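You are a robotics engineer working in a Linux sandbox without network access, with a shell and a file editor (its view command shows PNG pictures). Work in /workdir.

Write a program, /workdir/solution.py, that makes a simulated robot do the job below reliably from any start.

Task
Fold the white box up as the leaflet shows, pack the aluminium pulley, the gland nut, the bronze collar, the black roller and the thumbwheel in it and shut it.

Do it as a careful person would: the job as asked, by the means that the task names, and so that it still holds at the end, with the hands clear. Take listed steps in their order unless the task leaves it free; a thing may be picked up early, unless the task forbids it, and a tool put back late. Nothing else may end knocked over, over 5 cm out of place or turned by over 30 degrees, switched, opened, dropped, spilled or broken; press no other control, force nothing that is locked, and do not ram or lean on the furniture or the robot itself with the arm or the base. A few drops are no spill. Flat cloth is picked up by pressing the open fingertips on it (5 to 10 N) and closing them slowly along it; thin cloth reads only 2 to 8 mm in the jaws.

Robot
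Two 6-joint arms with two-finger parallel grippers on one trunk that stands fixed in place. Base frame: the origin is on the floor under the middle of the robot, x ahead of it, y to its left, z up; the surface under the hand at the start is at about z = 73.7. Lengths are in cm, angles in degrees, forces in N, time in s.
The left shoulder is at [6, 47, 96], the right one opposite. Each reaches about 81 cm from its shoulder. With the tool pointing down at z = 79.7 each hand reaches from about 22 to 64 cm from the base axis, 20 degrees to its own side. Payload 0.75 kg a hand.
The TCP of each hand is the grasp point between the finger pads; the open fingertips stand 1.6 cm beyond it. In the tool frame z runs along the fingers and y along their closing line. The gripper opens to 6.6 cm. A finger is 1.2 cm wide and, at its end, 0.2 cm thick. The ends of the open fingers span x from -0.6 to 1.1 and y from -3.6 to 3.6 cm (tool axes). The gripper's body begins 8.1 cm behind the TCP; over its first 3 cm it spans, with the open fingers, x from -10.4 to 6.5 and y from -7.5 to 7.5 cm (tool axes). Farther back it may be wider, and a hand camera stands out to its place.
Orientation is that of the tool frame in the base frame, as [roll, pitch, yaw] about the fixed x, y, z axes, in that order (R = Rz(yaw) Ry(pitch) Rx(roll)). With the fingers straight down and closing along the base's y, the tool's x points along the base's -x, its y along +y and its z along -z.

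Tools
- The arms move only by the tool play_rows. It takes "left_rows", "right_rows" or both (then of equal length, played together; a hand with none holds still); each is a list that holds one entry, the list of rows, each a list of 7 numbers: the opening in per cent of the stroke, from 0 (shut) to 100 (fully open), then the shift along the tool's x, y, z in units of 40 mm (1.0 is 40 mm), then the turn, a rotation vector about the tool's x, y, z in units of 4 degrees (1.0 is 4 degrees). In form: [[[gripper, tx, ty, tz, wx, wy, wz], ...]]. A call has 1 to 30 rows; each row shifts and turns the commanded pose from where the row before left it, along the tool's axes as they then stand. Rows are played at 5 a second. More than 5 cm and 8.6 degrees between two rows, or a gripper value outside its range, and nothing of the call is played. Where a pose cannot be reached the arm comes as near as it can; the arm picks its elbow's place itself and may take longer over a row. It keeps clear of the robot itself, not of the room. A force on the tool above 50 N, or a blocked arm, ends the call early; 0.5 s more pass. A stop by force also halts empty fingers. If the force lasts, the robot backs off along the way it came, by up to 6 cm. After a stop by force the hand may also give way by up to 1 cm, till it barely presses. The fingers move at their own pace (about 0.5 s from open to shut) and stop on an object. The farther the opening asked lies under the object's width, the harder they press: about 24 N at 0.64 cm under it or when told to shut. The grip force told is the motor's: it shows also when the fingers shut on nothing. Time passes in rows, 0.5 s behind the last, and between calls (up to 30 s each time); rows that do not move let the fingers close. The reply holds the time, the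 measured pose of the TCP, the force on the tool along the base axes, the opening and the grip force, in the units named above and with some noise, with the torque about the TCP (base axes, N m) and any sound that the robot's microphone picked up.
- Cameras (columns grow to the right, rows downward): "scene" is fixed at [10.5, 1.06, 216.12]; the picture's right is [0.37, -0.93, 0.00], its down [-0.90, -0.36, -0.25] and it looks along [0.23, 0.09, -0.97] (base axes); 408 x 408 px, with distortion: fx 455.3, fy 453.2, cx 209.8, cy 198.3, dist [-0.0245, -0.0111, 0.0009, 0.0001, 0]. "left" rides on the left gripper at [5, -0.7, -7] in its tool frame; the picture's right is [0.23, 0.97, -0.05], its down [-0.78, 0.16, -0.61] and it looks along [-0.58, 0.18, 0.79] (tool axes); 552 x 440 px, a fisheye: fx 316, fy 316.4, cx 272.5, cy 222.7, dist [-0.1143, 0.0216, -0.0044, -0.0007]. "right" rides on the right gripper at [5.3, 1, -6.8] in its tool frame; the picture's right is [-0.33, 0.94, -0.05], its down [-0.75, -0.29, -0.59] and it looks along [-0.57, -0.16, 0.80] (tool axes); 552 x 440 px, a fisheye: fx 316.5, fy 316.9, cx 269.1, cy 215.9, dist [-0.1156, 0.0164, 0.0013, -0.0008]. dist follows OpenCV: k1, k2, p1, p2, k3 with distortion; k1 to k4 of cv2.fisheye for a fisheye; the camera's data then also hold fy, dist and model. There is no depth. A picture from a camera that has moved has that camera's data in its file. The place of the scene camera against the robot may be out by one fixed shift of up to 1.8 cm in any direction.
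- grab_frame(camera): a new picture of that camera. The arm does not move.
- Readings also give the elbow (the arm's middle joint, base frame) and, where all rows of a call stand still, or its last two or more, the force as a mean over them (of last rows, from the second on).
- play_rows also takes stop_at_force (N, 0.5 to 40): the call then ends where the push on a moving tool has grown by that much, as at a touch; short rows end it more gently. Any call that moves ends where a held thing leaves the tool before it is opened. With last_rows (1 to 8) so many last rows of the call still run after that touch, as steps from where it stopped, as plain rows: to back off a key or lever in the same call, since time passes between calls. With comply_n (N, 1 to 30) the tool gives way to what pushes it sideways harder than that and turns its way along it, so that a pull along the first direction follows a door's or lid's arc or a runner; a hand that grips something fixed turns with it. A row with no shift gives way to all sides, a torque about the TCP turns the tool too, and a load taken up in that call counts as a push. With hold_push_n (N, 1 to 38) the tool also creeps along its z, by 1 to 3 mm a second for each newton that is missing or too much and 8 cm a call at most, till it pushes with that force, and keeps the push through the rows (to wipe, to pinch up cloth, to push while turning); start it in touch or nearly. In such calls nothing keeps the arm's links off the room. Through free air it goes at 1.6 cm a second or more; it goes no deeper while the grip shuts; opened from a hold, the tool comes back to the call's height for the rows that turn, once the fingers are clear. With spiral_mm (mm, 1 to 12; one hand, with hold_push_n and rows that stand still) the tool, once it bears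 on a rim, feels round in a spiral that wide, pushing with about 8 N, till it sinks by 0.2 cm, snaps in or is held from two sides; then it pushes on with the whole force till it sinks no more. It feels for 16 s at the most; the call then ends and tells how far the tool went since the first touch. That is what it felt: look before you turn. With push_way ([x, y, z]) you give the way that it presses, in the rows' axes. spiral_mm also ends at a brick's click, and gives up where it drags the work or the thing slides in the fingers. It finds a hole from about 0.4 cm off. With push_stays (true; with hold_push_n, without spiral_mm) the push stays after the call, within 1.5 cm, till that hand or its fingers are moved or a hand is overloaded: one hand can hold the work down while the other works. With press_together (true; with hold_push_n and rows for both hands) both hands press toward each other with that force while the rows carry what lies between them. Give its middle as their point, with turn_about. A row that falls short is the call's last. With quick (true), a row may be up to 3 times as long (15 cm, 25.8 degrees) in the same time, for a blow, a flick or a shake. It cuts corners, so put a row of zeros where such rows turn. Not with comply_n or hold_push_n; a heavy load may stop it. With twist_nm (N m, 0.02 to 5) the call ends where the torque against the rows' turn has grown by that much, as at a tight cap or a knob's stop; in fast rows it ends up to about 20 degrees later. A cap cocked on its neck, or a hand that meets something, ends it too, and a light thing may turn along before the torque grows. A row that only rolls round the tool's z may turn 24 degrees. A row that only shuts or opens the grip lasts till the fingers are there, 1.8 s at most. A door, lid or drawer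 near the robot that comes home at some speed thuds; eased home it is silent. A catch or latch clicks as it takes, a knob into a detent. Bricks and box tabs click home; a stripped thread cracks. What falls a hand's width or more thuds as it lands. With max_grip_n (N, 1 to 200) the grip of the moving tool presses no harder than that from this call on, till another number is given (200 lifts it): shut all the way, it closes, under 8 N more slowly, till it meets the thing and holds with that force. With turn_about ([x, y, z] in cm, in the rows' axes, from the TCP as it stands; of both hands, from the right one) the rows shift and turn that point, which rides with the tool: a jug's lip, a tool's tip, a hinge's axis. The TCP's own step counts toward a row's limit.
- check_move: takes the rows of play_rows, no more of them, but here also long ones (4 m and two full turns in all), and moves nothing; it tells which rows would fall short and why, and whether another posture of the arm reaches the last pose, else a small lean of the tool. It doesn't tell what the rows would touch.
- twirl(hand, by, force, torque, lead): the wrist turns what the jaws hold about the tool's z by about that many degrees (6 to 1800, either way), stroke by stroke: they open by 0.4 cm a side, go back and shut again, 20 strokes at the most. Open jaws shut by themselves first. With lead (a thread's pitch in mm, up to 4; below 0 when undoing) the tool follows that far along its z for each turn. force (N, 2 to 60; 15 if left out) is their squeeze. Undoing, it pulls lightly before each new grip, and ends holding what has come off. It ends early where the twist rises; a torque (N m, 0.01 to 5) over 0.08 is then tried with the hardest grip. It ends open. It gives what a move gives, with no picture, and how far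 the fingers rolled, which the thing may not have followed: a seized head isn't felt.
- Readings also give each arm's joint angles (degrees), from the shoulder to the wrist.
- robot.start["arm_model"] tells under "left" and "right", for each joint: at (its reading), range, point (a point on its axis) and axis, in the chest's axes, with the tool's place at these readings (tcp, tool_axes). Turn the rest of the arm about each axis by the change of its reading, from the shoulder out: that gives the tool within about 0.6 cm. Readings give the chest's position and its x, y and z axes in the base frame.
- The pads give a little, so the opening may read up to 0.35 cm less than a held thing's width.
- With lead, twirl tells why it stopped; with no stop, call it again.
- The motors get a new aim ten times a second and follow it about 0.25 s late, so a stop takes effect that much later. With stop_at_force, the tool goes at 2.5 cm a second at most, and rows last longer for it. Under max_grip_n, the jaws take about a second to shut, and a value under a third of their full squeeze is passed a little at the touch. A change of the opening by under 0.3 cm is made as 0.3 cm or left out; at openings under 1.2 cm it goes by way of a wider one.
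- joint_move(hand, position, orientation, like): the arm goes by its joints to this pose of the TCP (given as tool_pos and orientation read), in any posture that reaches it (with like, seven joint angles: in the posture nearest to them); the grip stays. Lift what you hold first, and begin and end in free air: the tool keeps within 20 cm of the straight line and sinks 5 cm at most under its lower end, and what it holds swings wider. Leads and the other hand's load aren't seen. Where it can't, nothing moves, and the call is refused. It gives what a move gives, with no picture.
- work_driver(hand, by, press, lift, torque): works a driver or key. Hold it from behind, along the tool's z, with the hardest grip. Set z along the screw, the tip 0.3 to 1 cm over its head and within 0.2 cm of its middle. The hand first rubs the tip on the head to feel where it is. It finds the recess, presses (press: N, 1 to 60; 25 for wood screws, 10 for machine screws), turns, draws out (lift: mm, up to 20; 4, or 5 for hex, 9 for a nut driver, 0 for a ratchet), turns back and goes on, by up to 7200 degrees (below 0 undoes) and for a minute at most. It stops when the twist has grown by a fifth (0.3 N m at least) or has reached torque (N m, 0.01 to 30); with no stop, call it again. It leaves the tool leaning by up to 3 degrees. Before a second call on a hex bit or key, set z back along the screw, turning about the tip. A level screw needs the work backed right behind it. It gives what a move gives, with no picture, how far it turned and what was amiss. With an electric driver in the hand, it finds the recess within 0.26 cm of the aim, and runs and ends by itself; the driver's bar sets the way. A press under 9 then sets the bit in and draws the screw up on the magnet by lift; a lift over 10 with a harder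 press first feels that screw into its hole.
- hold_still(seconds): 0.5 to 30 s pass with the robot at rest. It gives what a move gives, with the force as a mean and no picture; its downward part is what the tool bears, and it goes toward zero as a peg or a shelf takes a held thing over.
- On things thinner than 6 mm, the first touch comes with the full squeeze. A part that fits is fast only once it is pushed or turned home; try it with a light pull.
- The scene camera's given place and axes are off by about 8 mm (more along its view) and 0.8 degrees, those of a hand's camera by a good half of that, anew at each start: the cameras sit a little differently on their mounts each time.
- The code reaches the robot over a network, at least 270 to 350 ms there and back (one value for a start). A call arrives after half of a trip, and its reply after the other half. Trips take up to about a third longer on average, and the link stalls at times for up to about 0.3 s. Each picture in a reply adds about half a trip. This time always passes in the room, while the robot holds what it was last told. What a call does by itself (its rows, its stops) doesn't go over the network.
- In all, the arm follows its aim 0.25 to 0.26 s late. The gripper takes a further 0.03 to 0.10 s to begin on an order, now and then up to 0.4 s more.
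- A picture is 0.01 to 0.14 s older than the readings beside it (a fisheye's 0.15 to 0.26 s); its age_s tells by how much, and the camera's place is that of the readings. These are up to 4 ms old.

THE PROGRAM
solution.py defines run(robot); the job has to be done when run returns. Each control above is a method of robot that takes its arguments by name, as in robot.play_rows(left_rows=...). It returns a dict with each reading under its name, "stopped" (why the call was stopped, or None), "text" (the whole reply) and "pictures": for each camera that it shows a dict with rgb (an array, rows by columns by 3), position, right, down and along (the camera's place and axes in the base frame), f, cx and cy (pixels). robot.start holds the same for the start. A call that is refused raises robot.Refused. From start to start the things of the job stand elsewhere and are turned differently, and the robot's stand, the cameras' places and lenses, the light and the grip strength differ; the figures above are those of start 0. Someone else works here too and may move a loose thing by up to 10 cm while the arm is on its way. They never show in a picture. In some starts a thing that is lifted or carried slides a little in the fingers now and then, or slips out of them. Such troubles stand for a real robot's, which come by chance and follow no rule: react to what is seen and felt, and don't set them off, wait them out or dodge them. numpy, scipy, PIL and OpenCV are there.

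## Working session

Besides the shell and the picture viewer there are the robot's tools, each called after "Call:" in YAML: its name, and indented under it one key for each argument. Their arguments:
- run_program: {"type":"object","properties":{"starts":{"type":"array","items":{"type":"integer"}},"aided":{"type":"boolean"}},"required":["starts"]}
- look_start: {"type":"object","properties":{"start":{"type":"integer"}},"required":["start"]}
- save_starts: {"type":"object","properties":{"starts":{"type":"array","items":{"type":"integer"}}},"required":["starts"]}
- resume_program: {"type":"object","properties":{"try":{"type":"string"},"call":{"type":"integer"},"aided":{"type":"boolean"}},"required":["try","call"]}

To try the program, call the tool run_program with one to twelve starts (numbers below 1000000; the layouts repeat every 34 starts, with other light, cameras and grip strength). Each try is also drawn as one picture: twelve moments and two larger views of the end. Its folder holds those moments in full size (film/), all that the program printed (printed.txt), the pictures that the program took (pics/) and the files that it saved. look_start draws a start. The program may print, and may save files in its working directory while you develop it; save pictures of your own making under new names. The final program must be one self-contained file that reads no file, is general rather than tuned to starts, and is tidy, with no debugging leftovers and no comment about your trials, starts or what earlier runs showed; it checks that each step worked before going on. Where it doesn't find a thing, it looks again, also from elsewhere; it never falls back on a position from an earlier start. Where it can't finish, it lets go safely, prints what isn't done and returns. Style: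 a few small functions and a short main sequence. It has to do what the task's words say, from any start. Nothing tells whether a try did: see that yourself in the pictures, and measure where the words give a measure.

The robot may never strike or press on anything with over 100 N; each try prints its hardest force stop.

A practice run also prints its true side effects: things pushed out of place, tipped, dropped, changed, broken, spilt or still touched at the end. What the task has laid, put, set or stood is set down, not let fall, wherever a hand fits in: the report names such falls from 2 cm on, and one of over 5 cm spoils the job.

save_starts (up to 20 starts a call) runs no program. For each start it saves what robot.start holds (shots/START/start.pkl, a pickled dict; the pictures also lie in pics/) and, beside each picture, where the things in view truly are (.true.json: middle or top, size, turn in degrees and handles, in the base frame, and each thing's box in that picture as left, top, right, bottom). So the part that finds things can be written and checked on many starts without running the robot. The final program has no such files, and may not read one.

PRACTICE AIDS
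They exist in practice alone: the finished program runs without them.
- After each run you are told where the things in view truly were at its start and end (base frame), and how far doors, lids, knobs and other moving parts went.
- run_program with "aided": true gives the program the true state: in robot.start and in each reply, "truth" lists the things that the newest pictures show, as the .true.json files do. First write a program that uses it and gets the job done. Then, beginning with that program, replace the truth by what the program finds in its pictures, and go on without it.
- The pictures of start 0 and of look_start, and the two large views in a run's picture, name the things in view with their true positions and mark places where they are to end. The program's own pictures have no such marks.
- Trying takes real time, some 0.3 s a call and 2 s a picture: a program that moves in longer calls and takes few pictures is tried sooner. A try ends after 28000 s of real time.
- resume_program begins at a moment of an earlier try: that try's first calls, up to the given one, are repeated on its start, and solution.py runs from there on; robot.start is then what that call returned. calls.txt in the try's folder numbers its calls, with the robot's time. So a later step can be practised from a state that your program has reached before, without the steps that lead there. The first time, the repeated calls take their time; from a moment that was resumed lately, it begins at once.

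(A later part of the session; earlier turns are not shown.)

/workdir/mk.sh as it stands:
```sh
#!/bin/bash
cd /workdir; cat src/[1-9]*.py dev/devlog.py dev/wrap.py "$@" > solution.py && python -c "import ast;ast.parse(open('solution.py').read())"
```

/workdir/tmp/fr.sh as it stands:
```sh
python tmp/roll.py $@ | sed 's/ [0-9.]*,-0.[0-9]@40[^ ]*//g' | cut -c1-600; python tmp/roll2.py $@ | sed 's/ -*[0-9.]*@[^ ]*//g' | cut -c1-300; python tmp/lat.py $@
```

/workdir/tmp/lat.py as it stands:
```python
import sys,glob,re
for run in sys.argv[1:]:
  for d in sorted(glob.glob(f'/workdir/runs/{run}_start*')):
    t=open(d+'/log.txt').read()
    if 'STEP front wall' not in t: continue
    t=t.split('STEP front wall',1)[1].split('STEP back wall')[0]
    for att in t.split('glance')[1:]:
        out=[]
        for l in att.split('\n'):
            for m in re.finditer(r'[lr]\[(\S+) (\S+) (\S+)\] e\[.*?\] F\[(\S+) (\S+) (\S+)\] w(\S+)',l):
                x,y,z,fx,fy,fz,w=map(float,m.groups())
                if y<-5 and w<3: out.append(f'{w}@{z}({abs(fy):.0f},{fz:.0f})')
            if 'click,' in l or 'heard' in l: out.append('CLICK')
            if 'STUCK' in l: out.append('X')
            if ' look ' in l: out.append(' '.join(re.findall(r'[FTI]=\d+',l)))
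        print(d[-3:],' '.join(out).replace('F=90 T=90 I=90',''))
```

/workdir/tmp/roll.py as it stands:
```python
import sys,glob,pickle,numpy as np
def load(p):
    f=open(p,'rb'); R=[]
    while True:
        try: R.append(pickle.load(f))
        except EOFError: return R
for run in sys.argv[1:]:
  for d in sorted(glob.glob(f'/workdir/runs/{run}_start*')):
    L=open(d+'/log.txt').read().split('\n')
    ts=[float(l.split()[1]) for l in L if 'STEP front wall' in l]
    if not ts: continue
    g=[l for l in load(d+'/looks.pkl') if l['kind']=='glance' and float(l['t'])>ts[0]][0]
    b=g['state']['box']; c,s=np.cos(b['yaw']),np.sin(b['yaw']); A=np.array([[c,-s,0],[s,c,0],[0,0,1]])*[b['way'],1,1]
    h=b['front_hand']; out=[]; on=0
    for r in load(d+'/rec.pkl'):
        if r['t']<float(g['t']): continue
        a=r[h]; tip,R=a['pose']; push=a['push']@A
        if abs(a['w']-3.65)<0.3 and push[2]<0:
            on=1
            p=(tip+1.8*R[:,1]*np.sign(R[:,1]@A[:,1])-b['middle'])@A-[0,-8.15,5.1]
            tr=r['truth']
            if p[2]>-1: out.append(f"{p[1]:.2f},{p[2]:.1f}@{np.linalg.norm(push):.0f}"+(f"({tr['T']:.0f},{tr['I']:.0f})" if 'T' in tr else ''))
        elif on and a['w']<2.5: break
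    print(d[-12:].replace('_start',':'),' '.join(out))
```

Call:
resume_program:
  try: "063_start129"
  call: 305
  aided: true

```text
start 129: the program ran to its end; ended at 743 s after 61 calls; force stops 0; side effects: none; picture: runs/099_start129/film.png
truly, at the start (base frame, cm): white box middle [38.0, -6.2, 73.5], turned 164.0 degrees; aluminium pulley middle [41.7, -40.4, 74.3], turned -12.0 degrees; white box inside top [37.9, -6.3, 73.7], turned 164.0 degrees; gland nut middle [32.3, 17.8, 74.3], turned -68.0 degrees; bronze collar middle [30.2, -44.7, 74.4], turned -178.0 degrees; black roller middle [44.2, -46.6, 74.3], turned 158.0 degrees; thumbwheel middle [59.1, -7.5, 74.2], turned 159.0 degrees; white box front wall middle [40.9, 4.2, 73.5], turned to -0.0 degrees (shut 90.0, open 0.0); white box right side middle [25.7, -2.7, 73.5], turned to 0.0 degrees (shut 90.0, open 0.0); white box wall top middle [41.7, 6.9, 73.5], turned to -0.0 degrees (shut 90.0, open 0.0); white box right front ear middle [28.7, 7.7, 73.5], turned to -0.0 degrees (shut 90.0, open 0.0); white box inner wall middle [42.5, 9.7, 73.5], turned to -0.0 degrees (shut 90.0, open 0.0); white box lid flap middle [29.5, -35.7, 73.5], turned to 0.0 degrees (shut 90.0, open 0.0); white box back wall middle [35.0, -16.5, 73.5], turned to -0.0 degrees (shut 90.0, open 0.0); white box lid middle [32.2, -26.3, 73.5], turned to 0.0 degrees (shut 90.0, open 0.0); white box right back ear middle [22.8, -12.9, 73.5], turned to 0.0 degrees (shut 90.0, open 0.0)
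truly, at the end (base frame, cm): white box middle [36.4, 2.2, 73.5], turned -177.0 degrees; aluminium pulley middle [46.7, -53.6, 74.3], turned -2.0 degrees; white box inside top [36.4, 2.1, 73.7], turned -177.0 degrees; gland nut middle [39.8, 36.3, 74.3], turned -53.0 degrees; bronze collar middle [30.2, -44.7, 74.4], turned -178.0 degrees; black roller middle [44.2, -46.6, 74.3], turned 158.0 degrees; thumbwheel middle [56.6, -45.6, 74.2], turned 94.0 degrees; white box lid flap middle [37.8, -28.4, 73.5], turned to 0.2 degrees (shut 90.0, open 0.0); white box right lid wing middle [25.7, -19.5, 73.5], turned to 0.1 degrees (shut 90.0, open 0.0); white box lid middle [37.4, -18.7, 73.5], turned to 0.0 degrees (shut 90.0, open 0.0); white box wall top middle [36.0, 10.1, 78.7], turned to 87.2 degrees (shut 90.0, open 0.0)
truly, parts that move: white box front wall turns from 90 (shut) to 0 (open) degrees: -0 at the start, -1 to 90.6 on the way, 89.4 at the end; white box right side turns from 90 (shut) to 0 (open) degrees: 0 at the start, 0 to 158.9 on the way, 90.1 at the end; white box wall top turns from 90 (shut) to 0 (open) degrees: -0 at the start, -0.2 to 97.4 on the way, 87.2 at the end; white box right front ear turns from 90 (shut) to 0 (open) degrees: -0 at the start, -71.2 to 159.1 on the way, 89.6 at the end; white box inner wall turns from 90 (shut) to 0 (open) degrees: -0 at the start, -0 to 110.5 on the way, 92 at the end; white box lid flap turns from 90 (shut) to 0 (open) degrees: 0 at the start, 0 to 0.2 on the way, 0.2 at the end; white box back wall turns from 90 (shut) to 0 (open) degrees: -0 at the start, -1.2 to 0.1 on the way, -0 at the end; white box lid turns from 90 (shut) to 0 (open) degrees: 0 at the start, -0.1 to 1.2 on the way, 0 at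 the end
```

Call:
resume_program:
  try: "064_start136"
  call: 295
  aided: true

```text
start 136: the program ran to its end; ended at 708 s after 55 calls; force stops 0; side effects: none; picture: runs/100_start136/film.png
truly, at the start (base frame, cm): white box middle [41.6, 4.1, 73.8], turned 7.0 degrees; aluminium pulley middle [50.1, -24.2, 74.6], turned -140.0 degrees; white box inside top [41.6, 4.3, 74.0], turned 7.0 degrees; gland nut middle [44.2, -33.2, 74.6], turned 104.0 degrees; bronze collar middle [39.8, 51.4, 74.7], turned -133.0 degrees; black roller middle [59.6, -29.4, 74.6], turned 151.0 degrees; thumbwheel middle [25.9, 40.6, 74.5], turned 42.0 degrees; white box left back ear middle [27.7, 13.1, 73.8], turned to 0.0 degrees (shut 90.0, open 0.0); white box back wall middle [40.3, 14.8, 73.8], turned to -0.0 degrees (shut 90.0, open 0.0); white box left lid wing middle [27.4, 23.8, 73.8], turned to 0.0 degrees (shut 90.0, open 0.0); white box lid middle [39.0, 24.9, 73.8], turned to 0.0 degrees (shut 90.0, open 0.0); white box left side middle [29.0, 2.5, 73.8], turned to 0.0 degrees (shut 90.0, open 0.0); white box left front ear middle [30.4, -8.1, 73.8], turned to -0.0 degrees (shut 90.0, open 0.0); white box inner wall middle [43.7, -12.2, 73.8], turned to -0.0 degrees (shut 90.0, open 0.0); white box wall top middle [43.3, -9.4, 73.8], turned to -0.0 degrees (shut 90.0, open 0.0); white box front wall middle [43.0, -6.5, 73.8], turned to -0.0 degrees (shut 90.0, open 0.0)
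truly, at the end (base frame, cm): white box middle [36.0, -0.5, 73.8], turned -4.0 degrees; aluminium pulley middle [50.1, -24.2, 74.6], turned -140.0 degrees; white box inside top [36.0, -0.3, 74.0], turned -4.0 degrees; gland nut middle [44.2, -33.2, 74.6], turned 104.0 degrees; bronze collar middle [39.8, 51.4, 74.7], turned -133.0 degrees; black roller middle [59.6, -29.4, 74.6], turned 151.0 degrees; thumbwheel middle [27.5, 58.3, 74.5], turned 131.0 degrees; white box lid flap middle [38.2, 30.1, 73.8], turned to 0.0 degrees (shut 90.0, open 0.0); white box left lid wing middle [25.9, 21.5, 73.8], turned to 0.1 degrees (shut 90.0, open 0.0); white box lid middle [37.5, 20.4, 73.8], turned to -0.0 degrees (shut 90.0, open 0.0)
truly, parts that move: white box left back ear turns from 90 (shut) to 0 (open) degrees: 0 at the start, -76.8 to 160.4 on the way, 85.2 at the end; white box back wall turns from 90 (shut) to 0 (open) degrees: -0 at the start, -0.7 to 1.1 on the way, 0 at the end; white box left lid wing turns from 90 (shut) to 0 (open) degrees: 0 at the start, 0 to 0.1 on the way, 0.1 at the end; white box lid turns from 90 (shut) to 0 (open) degrees: 0 at the start, 0 to 1.3 on the way, -0 at the end; white box left side turns from 90 (shut) to 0 (open) degrees: 0 at the start, 0 to 160.7 on the way, 89 at the end; white box left front ear turns from 90 (shut) to 0 (open) degrees: -0 at the start, -76.8 to 159 on the way, 89.6 at the end; white box inner wall turns from 90 (shut) to 0 (open) degrees: -0 at the start, -0 to 109.4 on the way, 94.2 at the end; white box wall top turns from 90 (shut) to 0 (open) degrees: -0 at the start, -0.3 to 87.9 on the way, 85 at the end
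```

```bash
cd /workdir && bash tmp/fr.sh 098 099 100 2>&1 | tail -6; python tmp/roll.py 098 099 100; grep STUCK runs/09[89]*/log.txt runs/100*/log.txt
```

```text
098:133 w0.8(70,110) w1.4(71,109) w1.4(78,102) w1.4(80,101) w1.4(80,100)
099:129 w0.8(70,110) w1.4(74,106) w1.4(81,100) w1.4(81,100) w1.3(81,100)
100:136 w1.7(79,88) w1.5(75,96) w1.2(70,105) w0.8(71,109) w1.6(72,108) w1.6(73,107) w1.6(75,105) w1.4(76,104)
133 0.8@1.4(21,-9) 1.4@1.4(23,-6) 1.4@1.2(18,7) 1.4@0.7(10,7) 1.4@0.4(12,6) CLICK 0.0@9.1(1,-6) 0.0@29.9(1,4) 
129 0.8@1.2(19,-10) 1.4@1.2(19,-8) 1.4@0.8(4,6) CLICK 1.4@0.5(6,8) 1.3@0.3(5,7) 0.0@9.1(0,-5) 0.0@30.6(2,3) 
136 1.7@1.4(24,-12) 1.2@1.5(30,-11) 0.8@1.5(27,-11) 1.6@1.4(30,-7) 1.6@1.2(12,10) 1.6@0.9(12,11) 1.4@0.5(12,7) 0.0@9.2(0,-6) CLICK 0.0@30.2(2,3) 
098:133 0.04,1.2@4(10,10) 0.11,1.1@5(10,10) 0.06,0.8@6(12,10) 0.03,0.7@8(12,10) 0.06,0.7@10(13,10) 0.11,0.7@13(14,10) 0.10,0.6@16(14,10) 0.11,0.7@18(14,10) 0.12,0.7@21(15,10) 0.11,0.6@23(15,10) 0.20,1.2@5(11,10) 0.28,1.1@6(15,11) 0.24,1.0@8(16,11) 0.22,0.8@11(18,11) 0.21,0.8@13(18,11) 0.26,0.8@16(19,11) 0.11,0.6@19(16,10) 0.11,0.6@21(16,10) 0.10,0.6@24(16,10) 0.29,1.5@5(10,10) 0.23,1.1@6(14,10) 0.30,1.1@8(16,12) 0.35,1.0@11(20,13) 0.30,0.9@14(20,13) 0.26,0.8@16(20,13) 0.28,0.8@19(20,13) 0.21,0.6@22(18,11) 0.19,0.6@25(18,11) 0.18,0.6@27(17,11) 0.38,1.7@5(11,11) 0.50,1.4@6(16,13) 0.61,1.4@9(19,15) 0.65,1.2@12(23,17) 0.74,1.1@15(27,18) 0.84,1.0@18(33,19) 0.98,0.9@22(44,19) 1.15,0.3@28(73,19) 1.14,-0.3@29(98,21) 1.35,-0.5@29(98,30)
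099:129 -0.03,1.2@4(7,21) -0.12,1.1@5(6,21) -0.09,1.1@5(7,21) -0.10,1.1@6(7,21) 0.07,1.3@5(8,23) 0.14,1.3@6(10,25) 0.16,1.3@7(10,26) 0.21,1.2@9(12,28) 0.29,1.2@11(14,30) 0.15,1.5@5(8,23) 0.19,1.5@6(8,25) 0.31,1.4@7(11,28) 0.42,1.3@10(13,31) 0.47,1.3@12(14,34) 0.58,1.2@15(18,37) 0.69,1.1@19(24,37) 0.81,0.9@23(31,37) 0.82,0.1@28(72,36) 0.72,-0.3@32(86,36)
100:136 0.18,1.3@4(6,23) 0.23,1.2@5(8,24) 0.37,1.2@6(11,29) 0.51,1.1@8(14,33) 0.56,1.1@11(16,36) 0.60,1.0@14(17,37) 0.75,0.9@17(25,39) 0.86,0.7@22(32,39) 0.93,0.5@28(45,39) 0.83,-0.1@29(76,39) 0.80,-0.3@29(81,41)
```

```bash
cd /workdir && mkdir -p bak/src_101 && cp src/*.py bak/src_101/ && ./mk.sh
```

```text
(no output)
```

Call:
run_program:
  starts: [179,181,182,183,184,185,186,187,188,189,190,192]

```text
start 179: the program ran to its end; ended at 1181 s after 650 calls; force stops 0; side effects: none; picture: runs/101_start179/film.png
truly, at the start (base frame, cm): white box middle [40.4, -12.7, 73.2], turned 38.0 degrees; aluminium pulley middle [34.2, -41.2, 74.0], turned 29.0 degrees; white box inside top [40.3, -12.5, 73.4], turned 38.0 degrees; gland nut middle [26.8, -31.2, 74.0], turned 52.0 degrees; bronze collar middle [46.9, 26.7, 74.1], turned 14.0 degrees; black roller middle [55.9, -37.6, 74.0], turned -174.0 degrees; thumbwheel middle [58.3, 26.7, 73.9], turned -105.0 degrees; white box right lid wing middle [36.4, 11.2, 73.2], turned to 0.0 degrees (shut 90.0, open 0.0); white box lid middle [27.4, 3.7, 73.2], turned to -0.0 degrees (shut 90.0, open 0.0); white box back wall middle [33.7, -4.3, 73.2], turned to -0.0 degrees (shut 90.0, open 0.0); white box right back ear middle [43.7, 3.6, 73.2], turned to 0.0 degrees (shut 90.0, open 0.0); white box lid flap middle [21.4, 11.4,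 73.2], turned to 0.0 degrees (shut 90.0, open 0.0); white box right side middle [50.4, -4.8, 73.2], turned to 0.0 degrees (shut 90.0, open 0.0); white box left lid wing middle [18.1, -3.2, 73.2], turned to 0.0 degrees (shut 90.0, open 0.0); white box left back ear middle [23.8, -12.2, 73.2], turned to 0.0 degrees (shut 90.0, open 0.0); white box left front ear middle [37.1, -29.0, 73.2], turned to -0.0 degrees (shut 90.0, open 0.0)
truly, at the end (base frame, cm): white box middle [32.8, -0.8, 73.2], turned 12.0 degrees; aluminium pulley middle [34.2, -41.2, 74.0], turned 29.0 degrees; white box inside top [32.8, -0.7, 73.4], turned 12.0 degrees; gland nut middle [27.1, -46.2, 74.0], turned 19.0 degrees; bronze collar middle [57.7, 35.9, 74.1], turned 29.0 degrees; black roller middle [55.9, -37.6, 74.0], turned -174.0 degrees; thumbwheel middle [58.3, 26.7, 73.9], turned -105.0 degrees; white box lid flap middle [26.6, 29.2, 73.2], turned to 0.0 degrees (shut 90.0, open 0.0); white box lid middle [28.6, 19.7, 73.2], turned to -0.0 degrees (shut 90.0, open 0.0); white box right lid wing middle [39.9, 22.4, 73.2], turned to 0.1 degrees (shut 90.0, open 0.0); white box inner wall middle [35.4, -13.6, 79.9], turned to 1.3 degrees (shut 90.0, open 0.0); white box left lid wing middle [17.1, 17.6, 73.2], turned to 0.0 degrees (shut 90.0, open 0.0); white box wall top middle [35.1, -12.0, 77.6], turned to 1.2 degrees (shut 90.0, open 0.0)
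truly, parts that move: white box right lid wing turns from 90 (shut) to 0 (open) degrees: 0 at the start, 0 to 0.1 on the way, 0.1 at the end; white box lid turns from 90 (shut) to 0 (open) degrees: -0 at the start, -0.1 to 2.7 on the way, -0 at the end; white box back wall turns from 90 (shut) to 0 (open) degrees: -0 at the start, -2.7 to 1.2 on the way, 0 at the end; white box right back ear turns from 90 (shut) to 0 (open) degrees: 0 at the start, -71.2 to 159.9 on the way, 84.7 at the end; white box lid flap turns from 90 (shut) to 0 (open) degrees: 0 at the start, 0 to 0 on the way, 0 at the end; white box right side turns from 90 (shut) to 0 (open) degrees: 0 at the start, 0 to 159.6 on the way, 81.1 at the end; white box left lid wing turns from 90 (shut) to 0 (open) degrees: 0 at the start, 0 to 0 on the way, 0 at the end; white box left back ear turns from 90 (shut) to 0 (open) degrees: 0 at the start, -78.4 to 160.6 on the way, 84.9 at the end
Stopped because the inner wall does not go over the ears. Not folded, packed or shut: front wall, back wall, far wing, near wing, flap, aluminium pulley, gland nut, bronze collar, black roller, thumbwheel, lid.

start 181: the program ran to its end; ended at 1082 s after 582 calls; force stops 1, the hardest at 50 N; side effects: sample box front is still touched; picture: runs/101_start181/film.png
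truly, at the start (base frame, cm): white box middle [44.0, 2.5, 73.7], turned 0.0 degrees; aluminium pulley middle [47.5, 42.4, 74.5], turned 138.0 degrees; white box inside top [44.0, 2.7, 73.9], turned 0.0 degrees; gland nut middle [54.0, 37.8, 74.5], turned -105.0 degrees; bronze collar middle [40.6, -35.8, 74.6], turned -86.0 degrees; black roller middle [67.3, -23.8, 74.5], turned -90.0 degrees; thumbwheel middle [28.8, -24.9, 74.4], turned 105.0 degrees; white box left back ear middle [31.2, 13.1, 73.7], turned to 0.0 degrees (shut 90.0, open 0.0); white box left side middle [31.2, 2.4, 73.7], turned to 0.0 degrees (shut 90.0, open 0.0); white box back wall middle [43.9, 13.3, 73.7], turned to -0.0 degrees (shut 90.0, open 0.0); white box left lid wing middle [32.2, 23.7, 73.7], turned to 0.0 degrees (shut 90.0, open 0.0); white box lid middle [43.8, 23.5, 73.7], turned to 0.0 degrees (shut 90.0, open 0.0); white box left front ear middle [31.3, -8.3, 73.7], turned to -0.0 degrees (shut 90.0, open 0.0); white box inner wall middle [44.1, -13.9, 73.7], turned to -0.0 degrees (shut 90.0, open 0.0); white box wall top middle [44.1, -11.1, 73.7], turned to -0.0 degrees (shut 90.0, open 0.0); white box front wall middle [44.0, -8.2, 73.7], turned to -0.0 degrees (shut 90.0, open 0.0)
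truly, at the end (base frame, cm): white box middle [28.9, -36.5, 95.7], turned -10.0 degrees; aluminium pulley middle [47.5, 42.4, 74.5], turned 138.0 degrees; white box inside top [28.9, -36.3, 95.6], turned -10.0 degrees; gland nut middle [61.1, 44.2, 74.5], turned -127.0 degrees; bronze collar middle [40.6, -35.8, 74.6], turned -86.0 degrees; black roller middle [67.3, -23.8, 74.5], turned -90.0 degrees; thumbwheel middle [39.6, -43.9, 74.4], turned -11.0 degrees; white box front wall middle [27.4, -39.9, 104.4], turned to 68.2 degrees (shut 90.0, open 0.0); white box wall top middle [27.4, -38.3, 106.8], turned to 5.0 degrees (shut 90.0, open 0.0); white box inner wall middle [27.5, -36.6, 109.0], turned to 2.5 degrees (shut 90.0, open 0.0); white box right front ear middle [35.6, -39.7, 104.6], turned to 93.6 degrees (shut 90.0, open 0.0); white box left front ear middle [19.8, -37.0, 102.9], turned to 92.9 degrees (shut 90.0, open 0.0); white box right side middle [39.7, -36.4, 98.3], turned to 74.0 degrees (shut 90.0, open 0.0); white box left side middle [18.4, -32.7, 96.0], turned to 72.9 degrees (shut 90.0, open 0.0); white box right back ear middle [38.6, -30.6, 92.0], turned to 83.5 degrees (shut 90.0, open 0.0); white box left back ear middle [22.6, -27.9, 90.3], turned to 83.6 degrees (shut 90.0, open 0.0)
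truly, parts that move: white box left back ear turns from 90 (shut) to 0 (open) degrees: 0 at the start, -75.3 to 158.9 on the way, 83.6 at the end; white box left side turns from 90 (shut) to 0 (open) degrees: 0 at the start, 0 to 160.3 on the way, 72.9 at the end; white box back wall turns from 90 (shut) to 0 (open) degrees: -0 at the start, -1.2 to 25.5 on the way, 25.5 at the end; white box left lid wing turns from 90 (shut) to 0 (open) degrees: 0 at the start, 0 to 0.1 on the way, 0.1 at the end; white box lid turns from 90 (shut) to 0 (open) degrees: 0 at the start, 0 to 1.2 on the way, -0 at the end; white box left front ear turns from 90 (shut) to 0 (open) degrees: -0 at the start, -75.3 to 158.9 on the way, 92.9 at the end; white box inner wall turns from 90 (shut) to 0 (open) degrees: -0 at the start, -0 to 10.9 on the way, 2.5 at the end; white box wall top turns from 90 (shut) to 0 (open) degrees: -0 at the start, -0.3 to 17.6 on the way, 5 at the end
Stopped because the front wall has not come up. Not folded, packed or shut: front wall, back wall, far wing, near wing, flap, aluminium pulley, gland nut, bronze collar, black roller, thumbwheel, lid.

start 182: the program ran to its end; ended at 1284 s after 614 calls; force stops 0; side effects: none; picture: runs/101_start182/film.png
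truly, at the start (base frame, cm): white box middle [43.9, 9.1, 73.3], turned 173.0 degrees; aluminium pulley middle [36.0, -40.5, 74.1], turned -73.0 degrees; white box inside top [43.9, 9.0, 73.5], turned 173.0 degrees; gland nut middle [42.1, -44.0, 74.1], turned -56.0 degrees; bronze collar middle [36.8, 37.7, 74.2], turned -108.0 degrees; black roller middle [28.2, -32.1, 74.1], turned -7.0 degrees; thumbwheel middle [58.3, 34.6, 74.0], turned -93.0 degrees; white box lid flap middle [40.1, -21.3, 73.3], turned to 0.0 degrees (shut 90.0, open 0.0); white box lid middle [41.3, -11.6, 73.3], turned to 0.0 degrees (shut 90.0, open 0.0); white box right lid wing middle [29.7, -10.5, 73.3], turned to 0.0 degrees (shut 90.0, open 0.0); white box left lid wing middle [52.9, -13.4, 73.3], turned to 0.0 degrees (shut 90.0, open 0.0); white box right side middle [31.3, 10.7, 73.3], turned to 0.0 degrees (shut 90.0, open 0.0); white box back wall middle [42.6, -1.5, 73.3], turned to -0.0 degrees (shut 90.0, open 0.0); white box right back ear middle [30.0, 0.1, 73.3], turned to 0.0 degrees (shut 90.0, open 0.0); white box right front ear middle [32.7, 21.4, 73.3], turned to -0.0 degrees (shut 90.0, open 0.0); white box left back ear middle [55.2, -3.0, 73.3], turned to 0.0 degrees (shut 90.0, open 0.0)
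truly, at the end (base frame, cm): white box middle [36.4, -1.4, 73.3], turned 177.0 degrees; white box inside top [36.4, -1.5, 73.5], turned 177.0 degrees
truly, parts that move: white box lid flap turns from 90 (shut) to 0 (open) degrees: 0 at the start, -28.7 to 125.5 on the way, 85.7 at the end; white box lid turns from 90 (shut) to 0 (open) degrees: 0 at the start, 0 to 94.2 on the way, 94.2 at the end; white box right lid wing turns from 90 (shut) to 0 (open) degrees: 0 at the start, 0 to 153.5 on the way, 90.1 at the end; white box left lid wing turns from 90 (shut) to 0 (open) degrees: 0 at the start, 0 to 154 on the way, 90.2 at the end; white box right side turns from 90 (shut) to 0 (open) degrees: 0 at the start, 0 to 160.7 on the way, 89.9 at the end; white box back wall turns from 90 (shut) to 0 (open) degrees: -0 at the start, -2.4 to 90.5 on the way, 88.3 at the end; white box right back ear turns from 90 (shut) to 0 (open) degrees: 0 at the start, -76.6 to 158.6 on the way, 89.5 at the end; white box right front ear turns from 90 (shut) to 0 (open) degrees: -0 at the start, -76.6 to 159.3 on the way, 89.6 at the end

start 183: the program ran to its end; ended at 1207 s after 640 calls; force stops 0; side effects: none; picture: runs/101_start183/film.png
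truly, at the start (base frame, cm): white box middle [44.9, -10.0, 73.6], turned 39.0 degrees; aluminium pulley middle [37.9, -31.2, 74.4], turned -178.0 degrees; white box inside top [44.8, -9.9, 73.8], turned 39.0 degrees; gland nut middle [52.5, 29.3, 74.4], turned 178.0 degrees; bronze collar middle [45.8, 37.3, 74.5], turned 93.0 degrees; black roller middle [72.0, -25.5, 74.4], turned -6.0 degrees; thumbwheel middle [66.5, -38.7, 74.3], turned -38.0 degrees; white box left front ear middle [41.7, -26.4, 73.6], turned to -0.0 degrees (shut 90.0, open 0.0); white box left side middle [34.9, -18.0, 73.6], turned to 0.0 degrees (shut 90.0, open 0.0); white box front wall middle [51.6, -18.4, 73.6], turned to -0.0 degrees (shut 90.0, open 0.0); white box wall top middle [53.4, -20.7, 73.6], turned to -0.0 degrees (shut 90.0, open 0.0); white box inner wall middle [55.1, -22.9, 73.6], turned to -0.0 degrees (shut 90.0, open 0.0); white box lid middle [31.8, 6.3, 73.6], turned to 0.0 degrees (shut 90.0, open 0.0); white box lid flap middle [25.8, 13.9, 73.6], turned to 0.0 degrees (shut 90.0, open 0.0); white box right lid wing middle [40.8, 13.8, 73.6], turned to 0.0 degrees (shut 90.0, open 0.0); white box left back ear middle [28.3, -9.6, 73.6], turned to 0.0 degrees (shut 90.0, open 0.0)
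truly, at the end (base frame, cm): white box middle [34.1, 1.3, 73.6], turned 7.0 degrees; aluminium pulley middle [40.3, -44.1, 74.4], turned 101.0 degrees; white box inside top [34.1, 1.5, 73.8], turned 7.0 degrees; gland nut middle [59.7, 34.2, 74.4], turned -162.0 degrees; bronze collar middle [45.8, 37.3, 74.5], turned 93.0 degrees; black roller middle [72.0, -25.5, 74.4], turned -6.0 degrees; thumbwheel middle [66.5, -38.7, 74.3], turned -38.0 degrees; white box lid flap middle [30.6, 31.8, 73.6], turned to 0.0 degrees (shut 90.0, open 0.0); white box lid middle [31.7, 22.1, 73.6], turned to -0.0 degrees (shut 90.0, open 0.0); white box left lid wing middle [20.1, 21.0, 73.6], turned to -0.0 degrees (shut 90.0, open 0.0); white box right lid wing middle [43.2, 23.8, 73.6], turned to 0.1 degrees (shut 90.0, open 0.0); white box inner wall middle [35.6, -11.7, 80.3], turned to 1.2 degrees (shut 90.0, open 0.0); white box wall top middle [35.5, -10.2, 77.9], turned to 5.8 degrees (shut 90.0, open 0.0)
truly, parts that move: white box left front ear turns from 90 (shut) to 0 (open) degrees: -0 at the start, -77.9 to 160.9 on the way, 86 at the end; white box left side turns from 90 (shut) to 0 (open) degrees: 0 at the start, 0 to 160.9 on the way, 87.4 at the end; white box front wall turns from 90 (shut) to 0 (open) degrees: -0 at the start, -2.3 to 90.7 on the way, 51 at the end; white box wall top turns from 90 (shut) to 0 (open) degrees: -0 at the start, -0.2 to 17.8 on the way, 5.8 at the end; white box inner wall turns from 90 (shut) to 0 (open) degrees: -0 at the start, -0 to 9.4 on the way, 1.2 at the end; white box lid turns from 90 (shut) to 0 (open) degrees: 0 at the start, 0 to 2.1 on the way, -0 at the end; white box lid flap turns from 90 (shut) to 0 (open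) degrees: 0 at the start, 0 to 0.1 on the way, 0 at the end; white box right lid wing turns from 90 (shut) to 0 (open) degrees: 0 at the start, 0 to 0.1 on the way, 0.1 at the end
Stopped because the inner wall does not go over the ears. Not folded, packed or shut: front wall, back wall, far wing, near wing, flap, aluminium pulley, gland nut, bronze collar, black roller, thumbwheel, lid.

start 184: the program ran to its end; ended at 1319 s after 623 calls; force stops 0; side effects: none; picture: runs/101_start184/film.png
truly, at the start (base frame, cm): white box middle [44.0, -3.3, 75.0], turned 174.0 degrees; aluminium pulley middle [37.4, -40.9, 75.8], turned 174.0 degrees; white box inside top [44.0, -3.5, 75.2], turned 174.0 degrees; gland nut middle [63.5, -31.6, 75.8], turned 44.0 degrees; bronze collar middle [46.2, 26.6, 75.9], turned -147.0 degrees; black roller middle [55.4, 40.5, 75.8], turned -87.0 degrees; thumbwheel middle [72.4, -41.1, 75.7], turned -74.0 degrees; white box right front ear middle [32.5, 8.7, 75.0], turned to -0.0 degrees (shut 90.0, open 0.0); white box wall top middle [45.5, 10.2, 75.0], turned to -0.0 degrees (shut 90.0, open 0.0); white box inner wall middle [45.8, 13.0, 75.0], turned to -0.0 degrees (shut 90.0, open 0.0); white box front wall middle [45.2, 7.3, 75.0], turned to -0.0 degrees (shut 90.0, open 0.0); white box right side middle [31.4, -2.0, 75.0], turned to -0.0 degrees (shut 90.0, open 0.0); white box lid middle [41.8, -24.2, 75.0], turned to 0.0 degrees (shut 90.0, open 0.0); white box right lid wing middle [30.2, -23.2, 75.0], turned to 0.0 degrees (shut 90.0, open 0.0); white box back wall middle [42.9, -14.0, 75.0], turned to -0.0 degrees (shut 90.0, open 0.0); white box lid flap middle [40.8, -33.9, 75.0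], turned to 0.0 degrees (shut 90.0, open 0.0)
truly, at the end (base frame, cm): white box inside top [41.8, -1.5, 75.2], turned 175.0 degrees
truly, parts that move: white box right front ear turns from 90 (shut) to 0 (open) degrees: -0 at the start, -78.9 to 159.6 on the way, 89.6 at the end; white box wall top turns from 90 (shut) to 0 (open) degrees: -0 at the start, -0.2 to 97.6 on the way, 89.5 at the end; white box inner wall turns from 90 (shut) to 0 (open) degrees: -0 at the start, -0 to 110 on the way, 89.7 at the end; white box front wall turns from 90 (shut) to 0 (open) degrees: -0 at the start, -3.9 to 90.7 on the way, 89.4 at the end; white box right side turns from 90 (shut) to 0 (open) degrees: -0 at the start, -0 to 161.1 on the way, 89.7 at the end; white box lid turns from 90 (shut) to 0 (open) degrees: 0 at the start, -0.1 to 94.3 on the way, 94.3 at the end; white box right lid wing turns from 90 (shut) to 0 (open) degrees: 0 at the start, 0 to 155.3 on the way, 90.9 at the end; white box back wall turns from 90 (shut) to 0 (open) degrees: -0 at the start, -2.3 to 90.5 on the way, 88.1 at the end

start 185: the program ran to its end; ended at 1191 s after 588 calls; force stops 0; side effects: none; picture: runs/101_start185/film.png
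truly, at the start (base frame, cm): white box middle [40.0, -10.8, 73.6], turned 0.0 degrees; aluminium pulley middle [48.7, -41.0, 74.4], turned -21.0 degrees; white box inside top [40.0, -10.7, 73.8], turned 0.0 degrees; gland nut middle [29.0, -46.1, 74.4], turned -105.0 degrees; bronze collar middle [50.5, 33.8, 74.5], turned 149.0 degrees; black roller middle [63.4, 38.6, 74.4], turned -47.0 degrees; thumbwheel middle [38.4, -36.8, 74.3], turned -54.0 degrees; white box back wall middle [40.1, -0.1, 73.6], turned to -0.0 degrees (shut 90.0, open 0.0); white box lid middle [40.1, 10.1, 73.6], turned to 0.0 degrees (shut 90.0, open 0.0); white box left lid wing middle [28.5, 10.5, 73.6], turned to 0.0 degrees (shut 90.0, open 0.0); white box left back ear middle [27.4, -0.1, 73.6], turned to 0.0 degrees (shut 90.0, open 0.0); white box inner wall middle [39.8, -27.3, 73.6], turned to -0.0 degrees (shut 90.0, open 0.0); white box wall top middle [39.9, -24.5, 73.6], turned to -0.0 degrees (shut 90.0, open 0.0); white box front wall middle [39.9, -21.6, 73.6], turned to -0.0 degrees (shut 90.0, open 0.0); white box lid flap middle [40.2, 19.8, 73.6], turned to 0.0 degrees (shut 90.0, open 0.0); white box left side middle [27.2, -10.7, 73.6], turned to 0.0 degrees (shut 90.0, open 0.0)
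truly, at the end (base frame, cm): white box inside top [36.1, 1.2, 73.8], turned 1.0 degrees
truly, parts that move: white box back wall turns from 90 (shut) to 0 (open) degrees: -0 at the start, -3 to 90.5 on the way, 87.7 at the end; white box lid turns from 90 (shut) to 0 (open) degrees: 0 at the start, -0.2 to 94.8 on the way, 94.8 at the end; white box left lid wing turns from 90 (shut) to 0 (open) degrees: 0 at the start, 0 to 155.6 on the way, 90.6 at the end; white box left back ear turns from 90 (shut) to 0 (open) degrees: 0 at the start, -75.3 to 160.5 on the way, 89.5 at the end; white box inner wall turns from 90 (shut) to 0 (open) degrees: -0 at the start, -0 to 110.1 on the way, 88.4 at the end; white box wall top turns from 90 (shut) to 0 (open) degrees: -0 at the start, -0.2 to 98 on the way, 90.8 at the end; white box front wall turns from 90 (shut) to 0 (open) degrees: -0 at the start, -2 to 90.7 on the way, 89.4 at the end; white box lid flap turns from 90 (shut) to 0 (open) degrees: 0 at the start, -29.7 to 126.8 on the way, 84.9 at the end

start 186: the program ran to its end; ended at 1454 s after 677 calls; force stops 0; side effects: none; picture: runs/101_start186/film.png
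truly, at the start (base frame, cm): white box middle [43.2, -6.0, 73.7], turned 29.0 degrees; aluminium pulley middle [40.2, -34.8, 74.4], turned 12.0 degrees; white box inside top [43.1, -5.9, 73.8], turned 29.0 degrees; gland nut middle [31.4, -31.3, 74.4], turned -62.0 degrees; bronze collar middle [53.1, -29.9, 74.5], turned 45.0 degrees; black roller middle [64.7, 8.9, 74.4], turned -127.0 degrees; thumbwheel middle [39.7, 35.3, 74.4], turned 120.0 degrees; white box left front ear middle [37.4, -21.6, 73.7], turned to -0.0 degrees (shut 90.0, open 0.0); white box back wall middle [37.9, 3.3, 73.7], turned to -0.0 degrees (shut 90.0, open 0.0); white box lid middle [32.9, 12.2, 73.7], turned to -0.0 degrees (shut 90.0, open 0.0); white box inner wall middle [51.2, -20.4, 73.7], turned to -0.0 degrees (shut 90.0, open 0.0); white box wall top middle [49.8, -17.9, 73.7], turned to -0.0 degrees (shut 90.0, open 0.0); white box front wall middle [48.4, -15.4, 73.7], turned to -0.0 degrees (shut 90.0, open 0.0); white box left back ear middle [26.9, -3.0, 73.7], turned to 0.0 degrees (shut 90.0, open 0.0); white box left lid wing middle [22.6, 6.8, 73.7], turned to 0.0 degrees (shut 90.0, open 0.0); white box right back ear middle [49.0, 9.5, 73.7], turned to 0.0 degrees (shut 90.0, open 0.0)
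truly, at the end (base frame, cm): white box middle [35.3, 2.6, 73.7], turned -7.0 degrees; white box inside top [35.4, 2.8, 73.8], turned -7.0 degrees; white box back wall middle [36.4, 10.8, 76.2], turned to 87.7 degrees (shut 90.0, open 0.0)
truly, parts that move: white box left front ear turns from 90 (shut) to 0 (open) degrees: -0 at the start, -78.9 to 159.5 on the way, 89.6 at the end; white box back wall turns from 90 (shut) to 0 (open) degrees: -0 at the start, -2 to 90.5 on the way, 87.7 at the end; white box lid turns from 90 (shut) to 0 (open) degrees: -0 at the start, -0.2 to 94.8 on the way, 94.8 at the end; white box inner wall turns from 90 (shut) to 0 (open) degrees: -0 at the start, -0 to 110.3 on the way, 85.8 at the end; white box wall top turns from 90 (shut) to 0 (open) degrees: -0 at the start, -0.2 to 97.1 on the way, 93.4 at the end; white box front wall turns from 90 (shut) to 0 (open) degrees: -0 at the start, -2.3 to 90.5 on the way, 89.5 at the end; white box left back ear turns from 90 (shut) to 0 (open) degrees: 0 at the start, -78.9 to 157.6 on the way, 89.5 at the end; white box left lid wing turns from 90 (shut) to 0 (open) degrees: 0 at the start, 0 to 155 on the way, 90.7 at the end

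start 187: the program ran to its end; ended at 1281 s after 611 calls; force stops 0; side effects: none; picture: runs/101_start187/film.png
truly, at the start (base frame, cm): white box middle [36.5, -3.3, 73.3], turned -16.0 degrees; aluminium pulley middle [60.9, 25.8, 74.0], turned -154.0 degrees; white box inside top [36.5, -3.1, 73.4], turned -16.0 degrees; gland nut middle [34.9, -27.7, 74.0], turned 141.0 degrees; bronze collar middle [47.4, -24.3, 74.1], turned -59.0 degrees; black roller middle [27.3, 34.4, 74.0], turned 8.0 degrees; thumbwheel middle [29.5, -28.1, 74.0], turned 34.0 degrees; white box wall top middle [32.7, -16.4, 73.3], turned to -0.0 degrees (shut 90.0, open 0.0); white box front wall middle [33.5, -13.6, 73.3], turned to -0.0 degrees (shut 90.0, open 0.0); white box inner wall middle [31.9, -19.1, 73.3], turned to -0.0 degrees (shut 90.0, open 0.0); white box back wall middle [39.5, 7.0, 73.3], turned to -0.0 degrees (shut 90.0, open 0.0); white box left back ear middle [27.2, 10.5, 73.3], turned to 0.0 degrees (shut 90.0, open 0.0); white box left front ear middle [21.3, -10.1, 73.3], turned to -0.0 degrees (shut 90.0, open 0.0); white box right front ear middle [45.7, -17.1, 73.3], turned to -0.0 degrees (shut 90.0, open 0.0); white box lid middle [42.3, 16.8, 73.3], turned to 0.0 degrees (shut 90.0, open 0.0); white box left lid wing middle [31.2, 20.4, 73.3], turned to 0.0 degrees (shut 90.0, open 0.0)
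truly, at the end (base frame, cm): white box middle [33.9, 1.2, 73.3], turned -1.0 degrees; white box inside top [33.9, 1.4, 73.4], turned -1.0 degrees
truly, parts that move: white box wall top turns from 90 (shut) to 0 (open) degrees: -0 at the start, -0.2 to 97.6 on the way, 90.4 at the end; white box front wall turns from 90 (shut) to 0 (open) degrees: -0 at the start, -2 to 91 on the way, 89.4 at the end; white box inner wall turns from 90 (shut) to 0 (open) degrees: -0 at the start, -0 to 109.9 on the way, 88.8 at the end; white box back wall turns from 90 (shut) to 0 (open) degrees: -0 at the start, -3 to 90.5 on the way, 89.8 at the end; white box left back ear turns from 90 (shut) to 0 (open) degrees: 0 at the start, -74.8 to 157.8 on the way, 89.6 at the end; white box left front ear turns from 90 (shut) to 0 (open) degrees: -0 at the start, -74.9 to 160.1 on the way, 89.6 at the end; white box right front ear turns from 90 (shut) to 0 (open) degrees: -0 at the start, -72.9 to 158.9 on the way, 89.6 at the end; white box lid turns from 90 (shut) to 0 (open) degrees: 0 at the start, -0.1 to 92.7 on the way, 92.7 at the end

start 188: the program ran to its end; ended at 1849 s after 895 calls; force stops 2, the hardest at 50 N; side effects: none; picture: runs/101_start188/film.png
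truly, at the start (base frame, cm): white box middle [45.5, -8.2, 73.6], turned 14.0 degrees; aluminium pulley middle [49.2, 44.7, 74.3], turned 139.0 degrees; white box inside top [45.4, -8.1, 73.7], turned 14.0 degrees; gland nut middle [52.0, -40.8, 74.3], turned -177.0 degrees; bronze collar middle [54.2, 23.1, 74.4], turned 169.0 degrees; black roller middle [43.3, -37.9, 74.3], turned -145.0 degrees; thumbwheel middle [52.8, -28.3, 74.3], turned 140.0 degrees; white box left lid wing middle [29.1, 9.7, 73.6], turned to 0.0 degrees (shut 90.0, open 0.0); white box left front ear middle [35.6, -21.7, 73.6], turned to -0.0 degrees (shut 90.0, open 0.0); white box lid middle [40.6, 12.1, 73.6], turned to 0.0 degrees (shut 90.0, open 0.0); white box left back ear middle [30.6, -0.8, 73.6], turned to 0.0 degrees (shut 90.0, open 0.0); white box back wall middle [42.9, 2.2, 73.6], turned to -0.0 degrees (shut 90.0, open 0.0); white box left side middle [33.1, -11.2, 73.6], turned to 0.0 degrees (shut 90.0, open 0.0); white box front wall middle [48.0, -18.7, 73.6], turned to -0.0 degrees (shut 90.0, open 0.0); white box wall top middle [48.6, -21.5, 73.6], turned to -0.0 degrees (shut 90.0, open 0.0); white box lid flap middle [38.3, 21.6, 73.6], turned to 0.0 degrees (shut 90.0, open 0.0)
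truly, at the end (base frame, cm): white box middle [38.8, -11.8, 73.6], turned -5.0 degrees; aluminium pulley middle [32.9, -13.5, 74.6], turned 44.0 degrees; white box inside top [38.8, -11.7, 73.7], turned -5.0 degrees; gland nut middle [33.2, -6.4, 74.6], turned -105.0 degrees; bronze collar middle [43.7, -7.7, 74.7], turned 52.0 degrees; black roller middle [42.2, -15.8, 74.6], turned -55.0 degrees; thumbwheel middle [38.1, -11.3, 74.6], turned 127.0 degrees; white box wall top middle [38.0, -19.7, 78.7], turned to 89.3 degrees (shut 90.0, open 0.0); white box front wall middle [38.0, -20.0, 76.1], turned to 89.4 degrees (shut 90.0, open 0.0); white box inner wall middle [38.1, -19.3, 76.2], turned to 89.9 degrees (shut 90.0, open 0.0); white box left side middle [28.7, -10.9, 76.1], turned to 90.1 degrees (shut 90.0, open 0.0)
truly, parts that move: white box left lid wing turns from 90 (shut) to 0 (open) degrees: 0 at the start, 0 to 152.7 on the way, 89.5 at the end; white box left front ear turns from 90 (shut) to 0 (open) degrees: -0 at the start, -76.5 to 160.1 on the way, 89.6 at the end; white box lid turns from 90 (shut) to 0 (open) degrees: 0 at the start, 0 to 53.6 on the way, 34.4 at the end; white box left back ear turns from 90 (shut) to 0 (open) degrees: 0 at the start, -76.4 to 161.6 on the way, 88.1 at the end; white box back wall turns from 90 (shut) to 0 (open) degrees: -0 at the start, -2.5 to 91.2 on the way, 64.3 at the end; white box left side turns from 90 (shut) to 0 (open) degrees: 0 at the start, 0 to 160.5 on the way, 90.1 at the end; white box front wall turns from 90 (shut) to 0 (open) degrees: -0 at the start, -2.4 to 90.6 on the way, 89.4 at the end; white box wall top turns from 90 (shut) to 0 (open) degrees: -0 at the start, -0.3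 to 97.8 on the way, 89.3 at the end
Stopped because stopped in row 1 (left hand): the force on the tool passed its limit at 50 N (the readings are from after the stop); the commanded pose is now the measured one. Not folded, packed or shut: lid.

start 189: the program ran to its end; ended at 1318 s after 631 calls; force stops 0; side effects: none; picture: runs/101_start189/film.png
truly, at the start (base frame, cm): white box middle [46.4, -6.6, 73.9], turned 15.0 degrees; aluminium pulley middle [32.1, -24.6, 74.6], turned 13.0 degrees; white box inside top [46.3, -6.5, 74.0], turned 15.0 degrees; gland nut middle [37.7, -38.6, 74.6], turned -146.0 degrees; bronze collar middle [55.6, 37.1, 74.7], turned -118.0 degrees; black roller middle [45.6, 39.9, 74.6], turned 25.0 degrees; thumbwheel middle [42.9, -30.7, 74.6], turned 133.0 degrees; white box lid middle [40.9, 13.6, 73.9], turned to 0.0 degrees (shut 90.0, open 0.0); white box lid flap middle [38.4, 23.0, 73.9], turned to 0.0 degrees (shut 90.0, open 0.0); white box left lid wing middle [29.6, 10.8, 73.9], turned to 0.0 degrees (shut 90.0, open 0.0); white box back wall middle [43.6, 3.7, 73.9], turned to -0.0 degrees (shut 90.0, open 0.0); white box left front ear middle [36.9, -20.3, 73.9], turned to -0.0 degrees (shut 90.0, open 0.0); white box right lid wing middle [52.1, 16.9, 73.9], turned to 0.0 degrees (shut 90.0, open 0.0); white box left back ear middle [31.3, 0.3, 73.9], turned to 0.0 degrees (shut 90.0, open 0.0); white box left side middle [34.1, -10.0, 73.9], turned to 0.0 degrees (shut 90.0, open 0.0); white box front wall middle [49.2, -17.0, 73.9], turned to -0.0 degrees (shut 90.0, open 0.0)
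truly, at the end (base frame, cm): white box middle [37.3, 3.4, 73.9], turned -6.0 degrees; white box inside top [37.3, 3.6, 74.0], turned -6.0 degrees
truly, parts that move: white box lid turns from 90 (shut) to 0 (open) degrees: 0 at the start, 0 to 94.8 on the way, 94.8 at the end; white box lid flap turns from 90 (shut) to 0 (open) degrees: 0 at the start, -34.6 to 125.4 on the way, 85 at the end; white box left lid wing turns from 90 (shut) to 0 (open) degrees: 0 at the start, 0 to 154.2 on the way, 90.4 at the end; white box back wall turns from 90 (shut) to 0 (open) degrees: -0 at the start, -2.2 to 90.5 on the way, 87.7 at the end; white box left front ear turns from 90 (shut) to 0 (open) degrees: -0 at the start, -77.3 to 160.8 on the way, 89.6 at the end; white box right lid wing turns from 90 (shut) to 0 (open) degrees: 0 at the start, 0 to 154.2 on the way, 90.3 at the end; white box left back ear turns from 90 (shut) to 0 (open) degrees: 0 at the start, -77.2 to 159.8 on the way, 89.5 at the end; white box left side turns from 90 (shut) to 0 (open) degrees: 0 at the start, 0 to 160.8 on the way, 90.2 at the end

start 190: the program ran to its end; ended at 1258 s after 601 calls; force stops 0; side effects: none; picture: runs/101_start190/film.png
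truly, at the start (base frame, cm): white box middle [40.8, -1.2, 73.4], turned 6.0 degrees; aluminium pulley middle [61.4, -15.9, 74.1], turned -131.0 degrees; white box inside top [40.8, -1.1, 73.5], turned 6.0 degrees; gland nut middle [63.2, 35.4, 74.1], turned 80.0 degrees; bronze collar middle [38.9, 42.7, 74.2], turned 12.0 degrees; black roller middle [41.6, -28.3, 74.1], turned -86.0 degrees; thumbwheel middle [29.5, -25.7, 74.1], turned -51.0 degrees; white box lid middle [38.6, 19.6, 73.4], turned to 0.0 degrees (shut 90.0, open 0.0); white box back wall middle [39.7, 9.4, 73.4], turned to -0.0 degrees (shut 90.0, open 0.0); white box left lid wing middle [27.0, 18.7, 73.4], turned to 0.0 degrees (shut 90.0, open 0.0); white box right lid wing middle [50.2, 21.1, 73.4], turned to 0.0 degrees (shut 90.0, open 0.0); white box left back ear middle [27.1, 8.0, 73.4], turned to 0.0 degrees (shut 90.0, open 0.0); white box right back ear middle [52.3, 10.7, 73.4], turned to 0.0 degrees (shut 90.0, open 0.0); white box lid flap middle [37.6, 29.3, 73.4], turned to 0.0 degrees (shut 90.0, open 0.0); white box left side middle [28.2, -2.6, 73.4], turned to 0.0 degrees (shut 90.0, open 0.0); white box right side middle [53.5, 0.1, 73.4], turned to 0.0 degrees (shut 90.0, open 0.0)
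truly, at the end (base frame, cm): white box middle [33.6, 1.4, 73.4], turned -1.0 degrees; white box inside top [33.6, 1.6, 73.5], turned -1.0 degrees
truly, parts that move: white box lid turns from 90 (shut) to 0 (open) degrees: 0 at the start, -0.1 to 94.8 on the way, 94.8 at the end; white box back wall turns from 90 (shut) to 0 (open) degrees: -0 at the start, -3 to 90.5 on the way, 87.7 at the end; white box left lid wing turns from 90 (shut) to 0 (open) degrees: 0 at the start, 0 to 153.8 on the way, 90.1 at the end; white box right lid wing turns from 90 (shut) to 0 (open) degrees: 0 at the start, 0 to 155.1 on the way, 90.9 at the end; white box left back ear turns from 90 (shut) to 0 (open) degrees: 0 at the start, -75.5 to 159.9 on the way, 89.5 at the end; white box right back ear turns from 90 (shut) to 0 (open) degrees: 0 at the start, -74.1 to 159.8 on the way, 89.5 at the end; white box lid flap turns from 90 (shut) to 0 (open) degrees: 0 at the start, -27.8 to 125.5 on the way, 84.9 at the end; white box left side turns from 90 (shut) to 0 (open) degrees: 0 at the start, 0 to 160.4 on the way, 89.9 at the end

start 192: the program ran to its end; ended at 1366 s after 660 calls; force stops 0; side effects: none; picture: runs/101_start192/film.png
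truly, at the start (base frame, cm): white box middle [46.7, -14.0, 73.8], turned 24.0 degrees; aluminium pulley middle [51.3, -40.4, 74.6], turned 27.0 degrees; white box inside top [46.6, -13.9, 74.0], turned 24.0 degrees; gland nut middle [65.5, -40.1, 74.6], turned -12.0 degrees; bronze collar middle [33.7, -34.4, 74.7], turned 106.0 degrees; black roller middle [48.6, 20.3, 74.6], turned -4.0 degrees; thumbwheel middle [46.4, 32.3, 74.5], turned 136.0 degrees; white box lid middle [38.1, 5.0, 73.8], turned to -0.0 degrees (shut 90.0, open 0.0); white box left lid wing middle [27.3, 0.5, 73.8], turned to 0.0 degrees (shut 90.0, open 0.0); white box back wall middle [42.3, -4.3, 73.8], turned to -0.0 degrees (shut 90.0, open 0.0); white box lid flap middle [34.0, 13.9, 73.8], turned to 0.0 degrees (shut 90.0, open 0.0); white box left back ear middle [30.7, -9.6, 73.8], turned to 0.0 degrees (shut 90.0, open 0.0); white box right lid wing middle [48.5, 10.1, 73.8], turned to 0.0 degrees (shut 90.0, open 0.0); white box right back ear middle [53.8, 0.9, 73.8], turned to 0.0 degrees (shut 90.0, open 0.0); white box left front ear middle [39.6, -29.1, 73.8], turned to -0.0 degrees (shut 90.0, open 0.0); white box left side middle [35.1, -19.3, 73.8], turned to 0.0 degrees (shut 90.0, open 0.0)
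truly, at the end (base frame, cm): white box inside top [40.1, 1.1, 74.0], turned -1.0 degrees
truly, parts that move: white box lid turns from 90 (shut) to 0 (open) degrees: -0 at the start, -0 to 94.8 on the way, 94.8 at the end; white box left lid wing turns from 90 (shut) to 0 (open) degrees: 0 at the start, 0 to 155 on the way, 90.8 at the end; white box back wall turns from 90 (shut) to 0 (open) degrees: -0 at the start, -1.5 to 90.5 on the way, 87.7 at the end; white box lid flap turns from 90 (shut) to 0 (open) degrees: 0 at the start, -26.8 to 125.4 on the way, 84.9 at the end; white box left back ear turns from 90 (shut) to 0 (open) degrees: 0 at the start, -78.9 to 160 on the way, 89.5 at the end; white box right lid wing turns from 90 (shut) to 0 (open) degrees: 0 at the start, 0 to 155.4 on the way, 90.8 at the end; white box right back ear turns from 90 (shut) to 0 (open) degrees: 0 at the start, -74.9 to 160.6 on the way, 89.5 at the end; white box left front ear turns from 90 (shut) to 0 (open) degrees: -0 at the start, -78.9 to 159.1 on the way, 89.6 at the end
```

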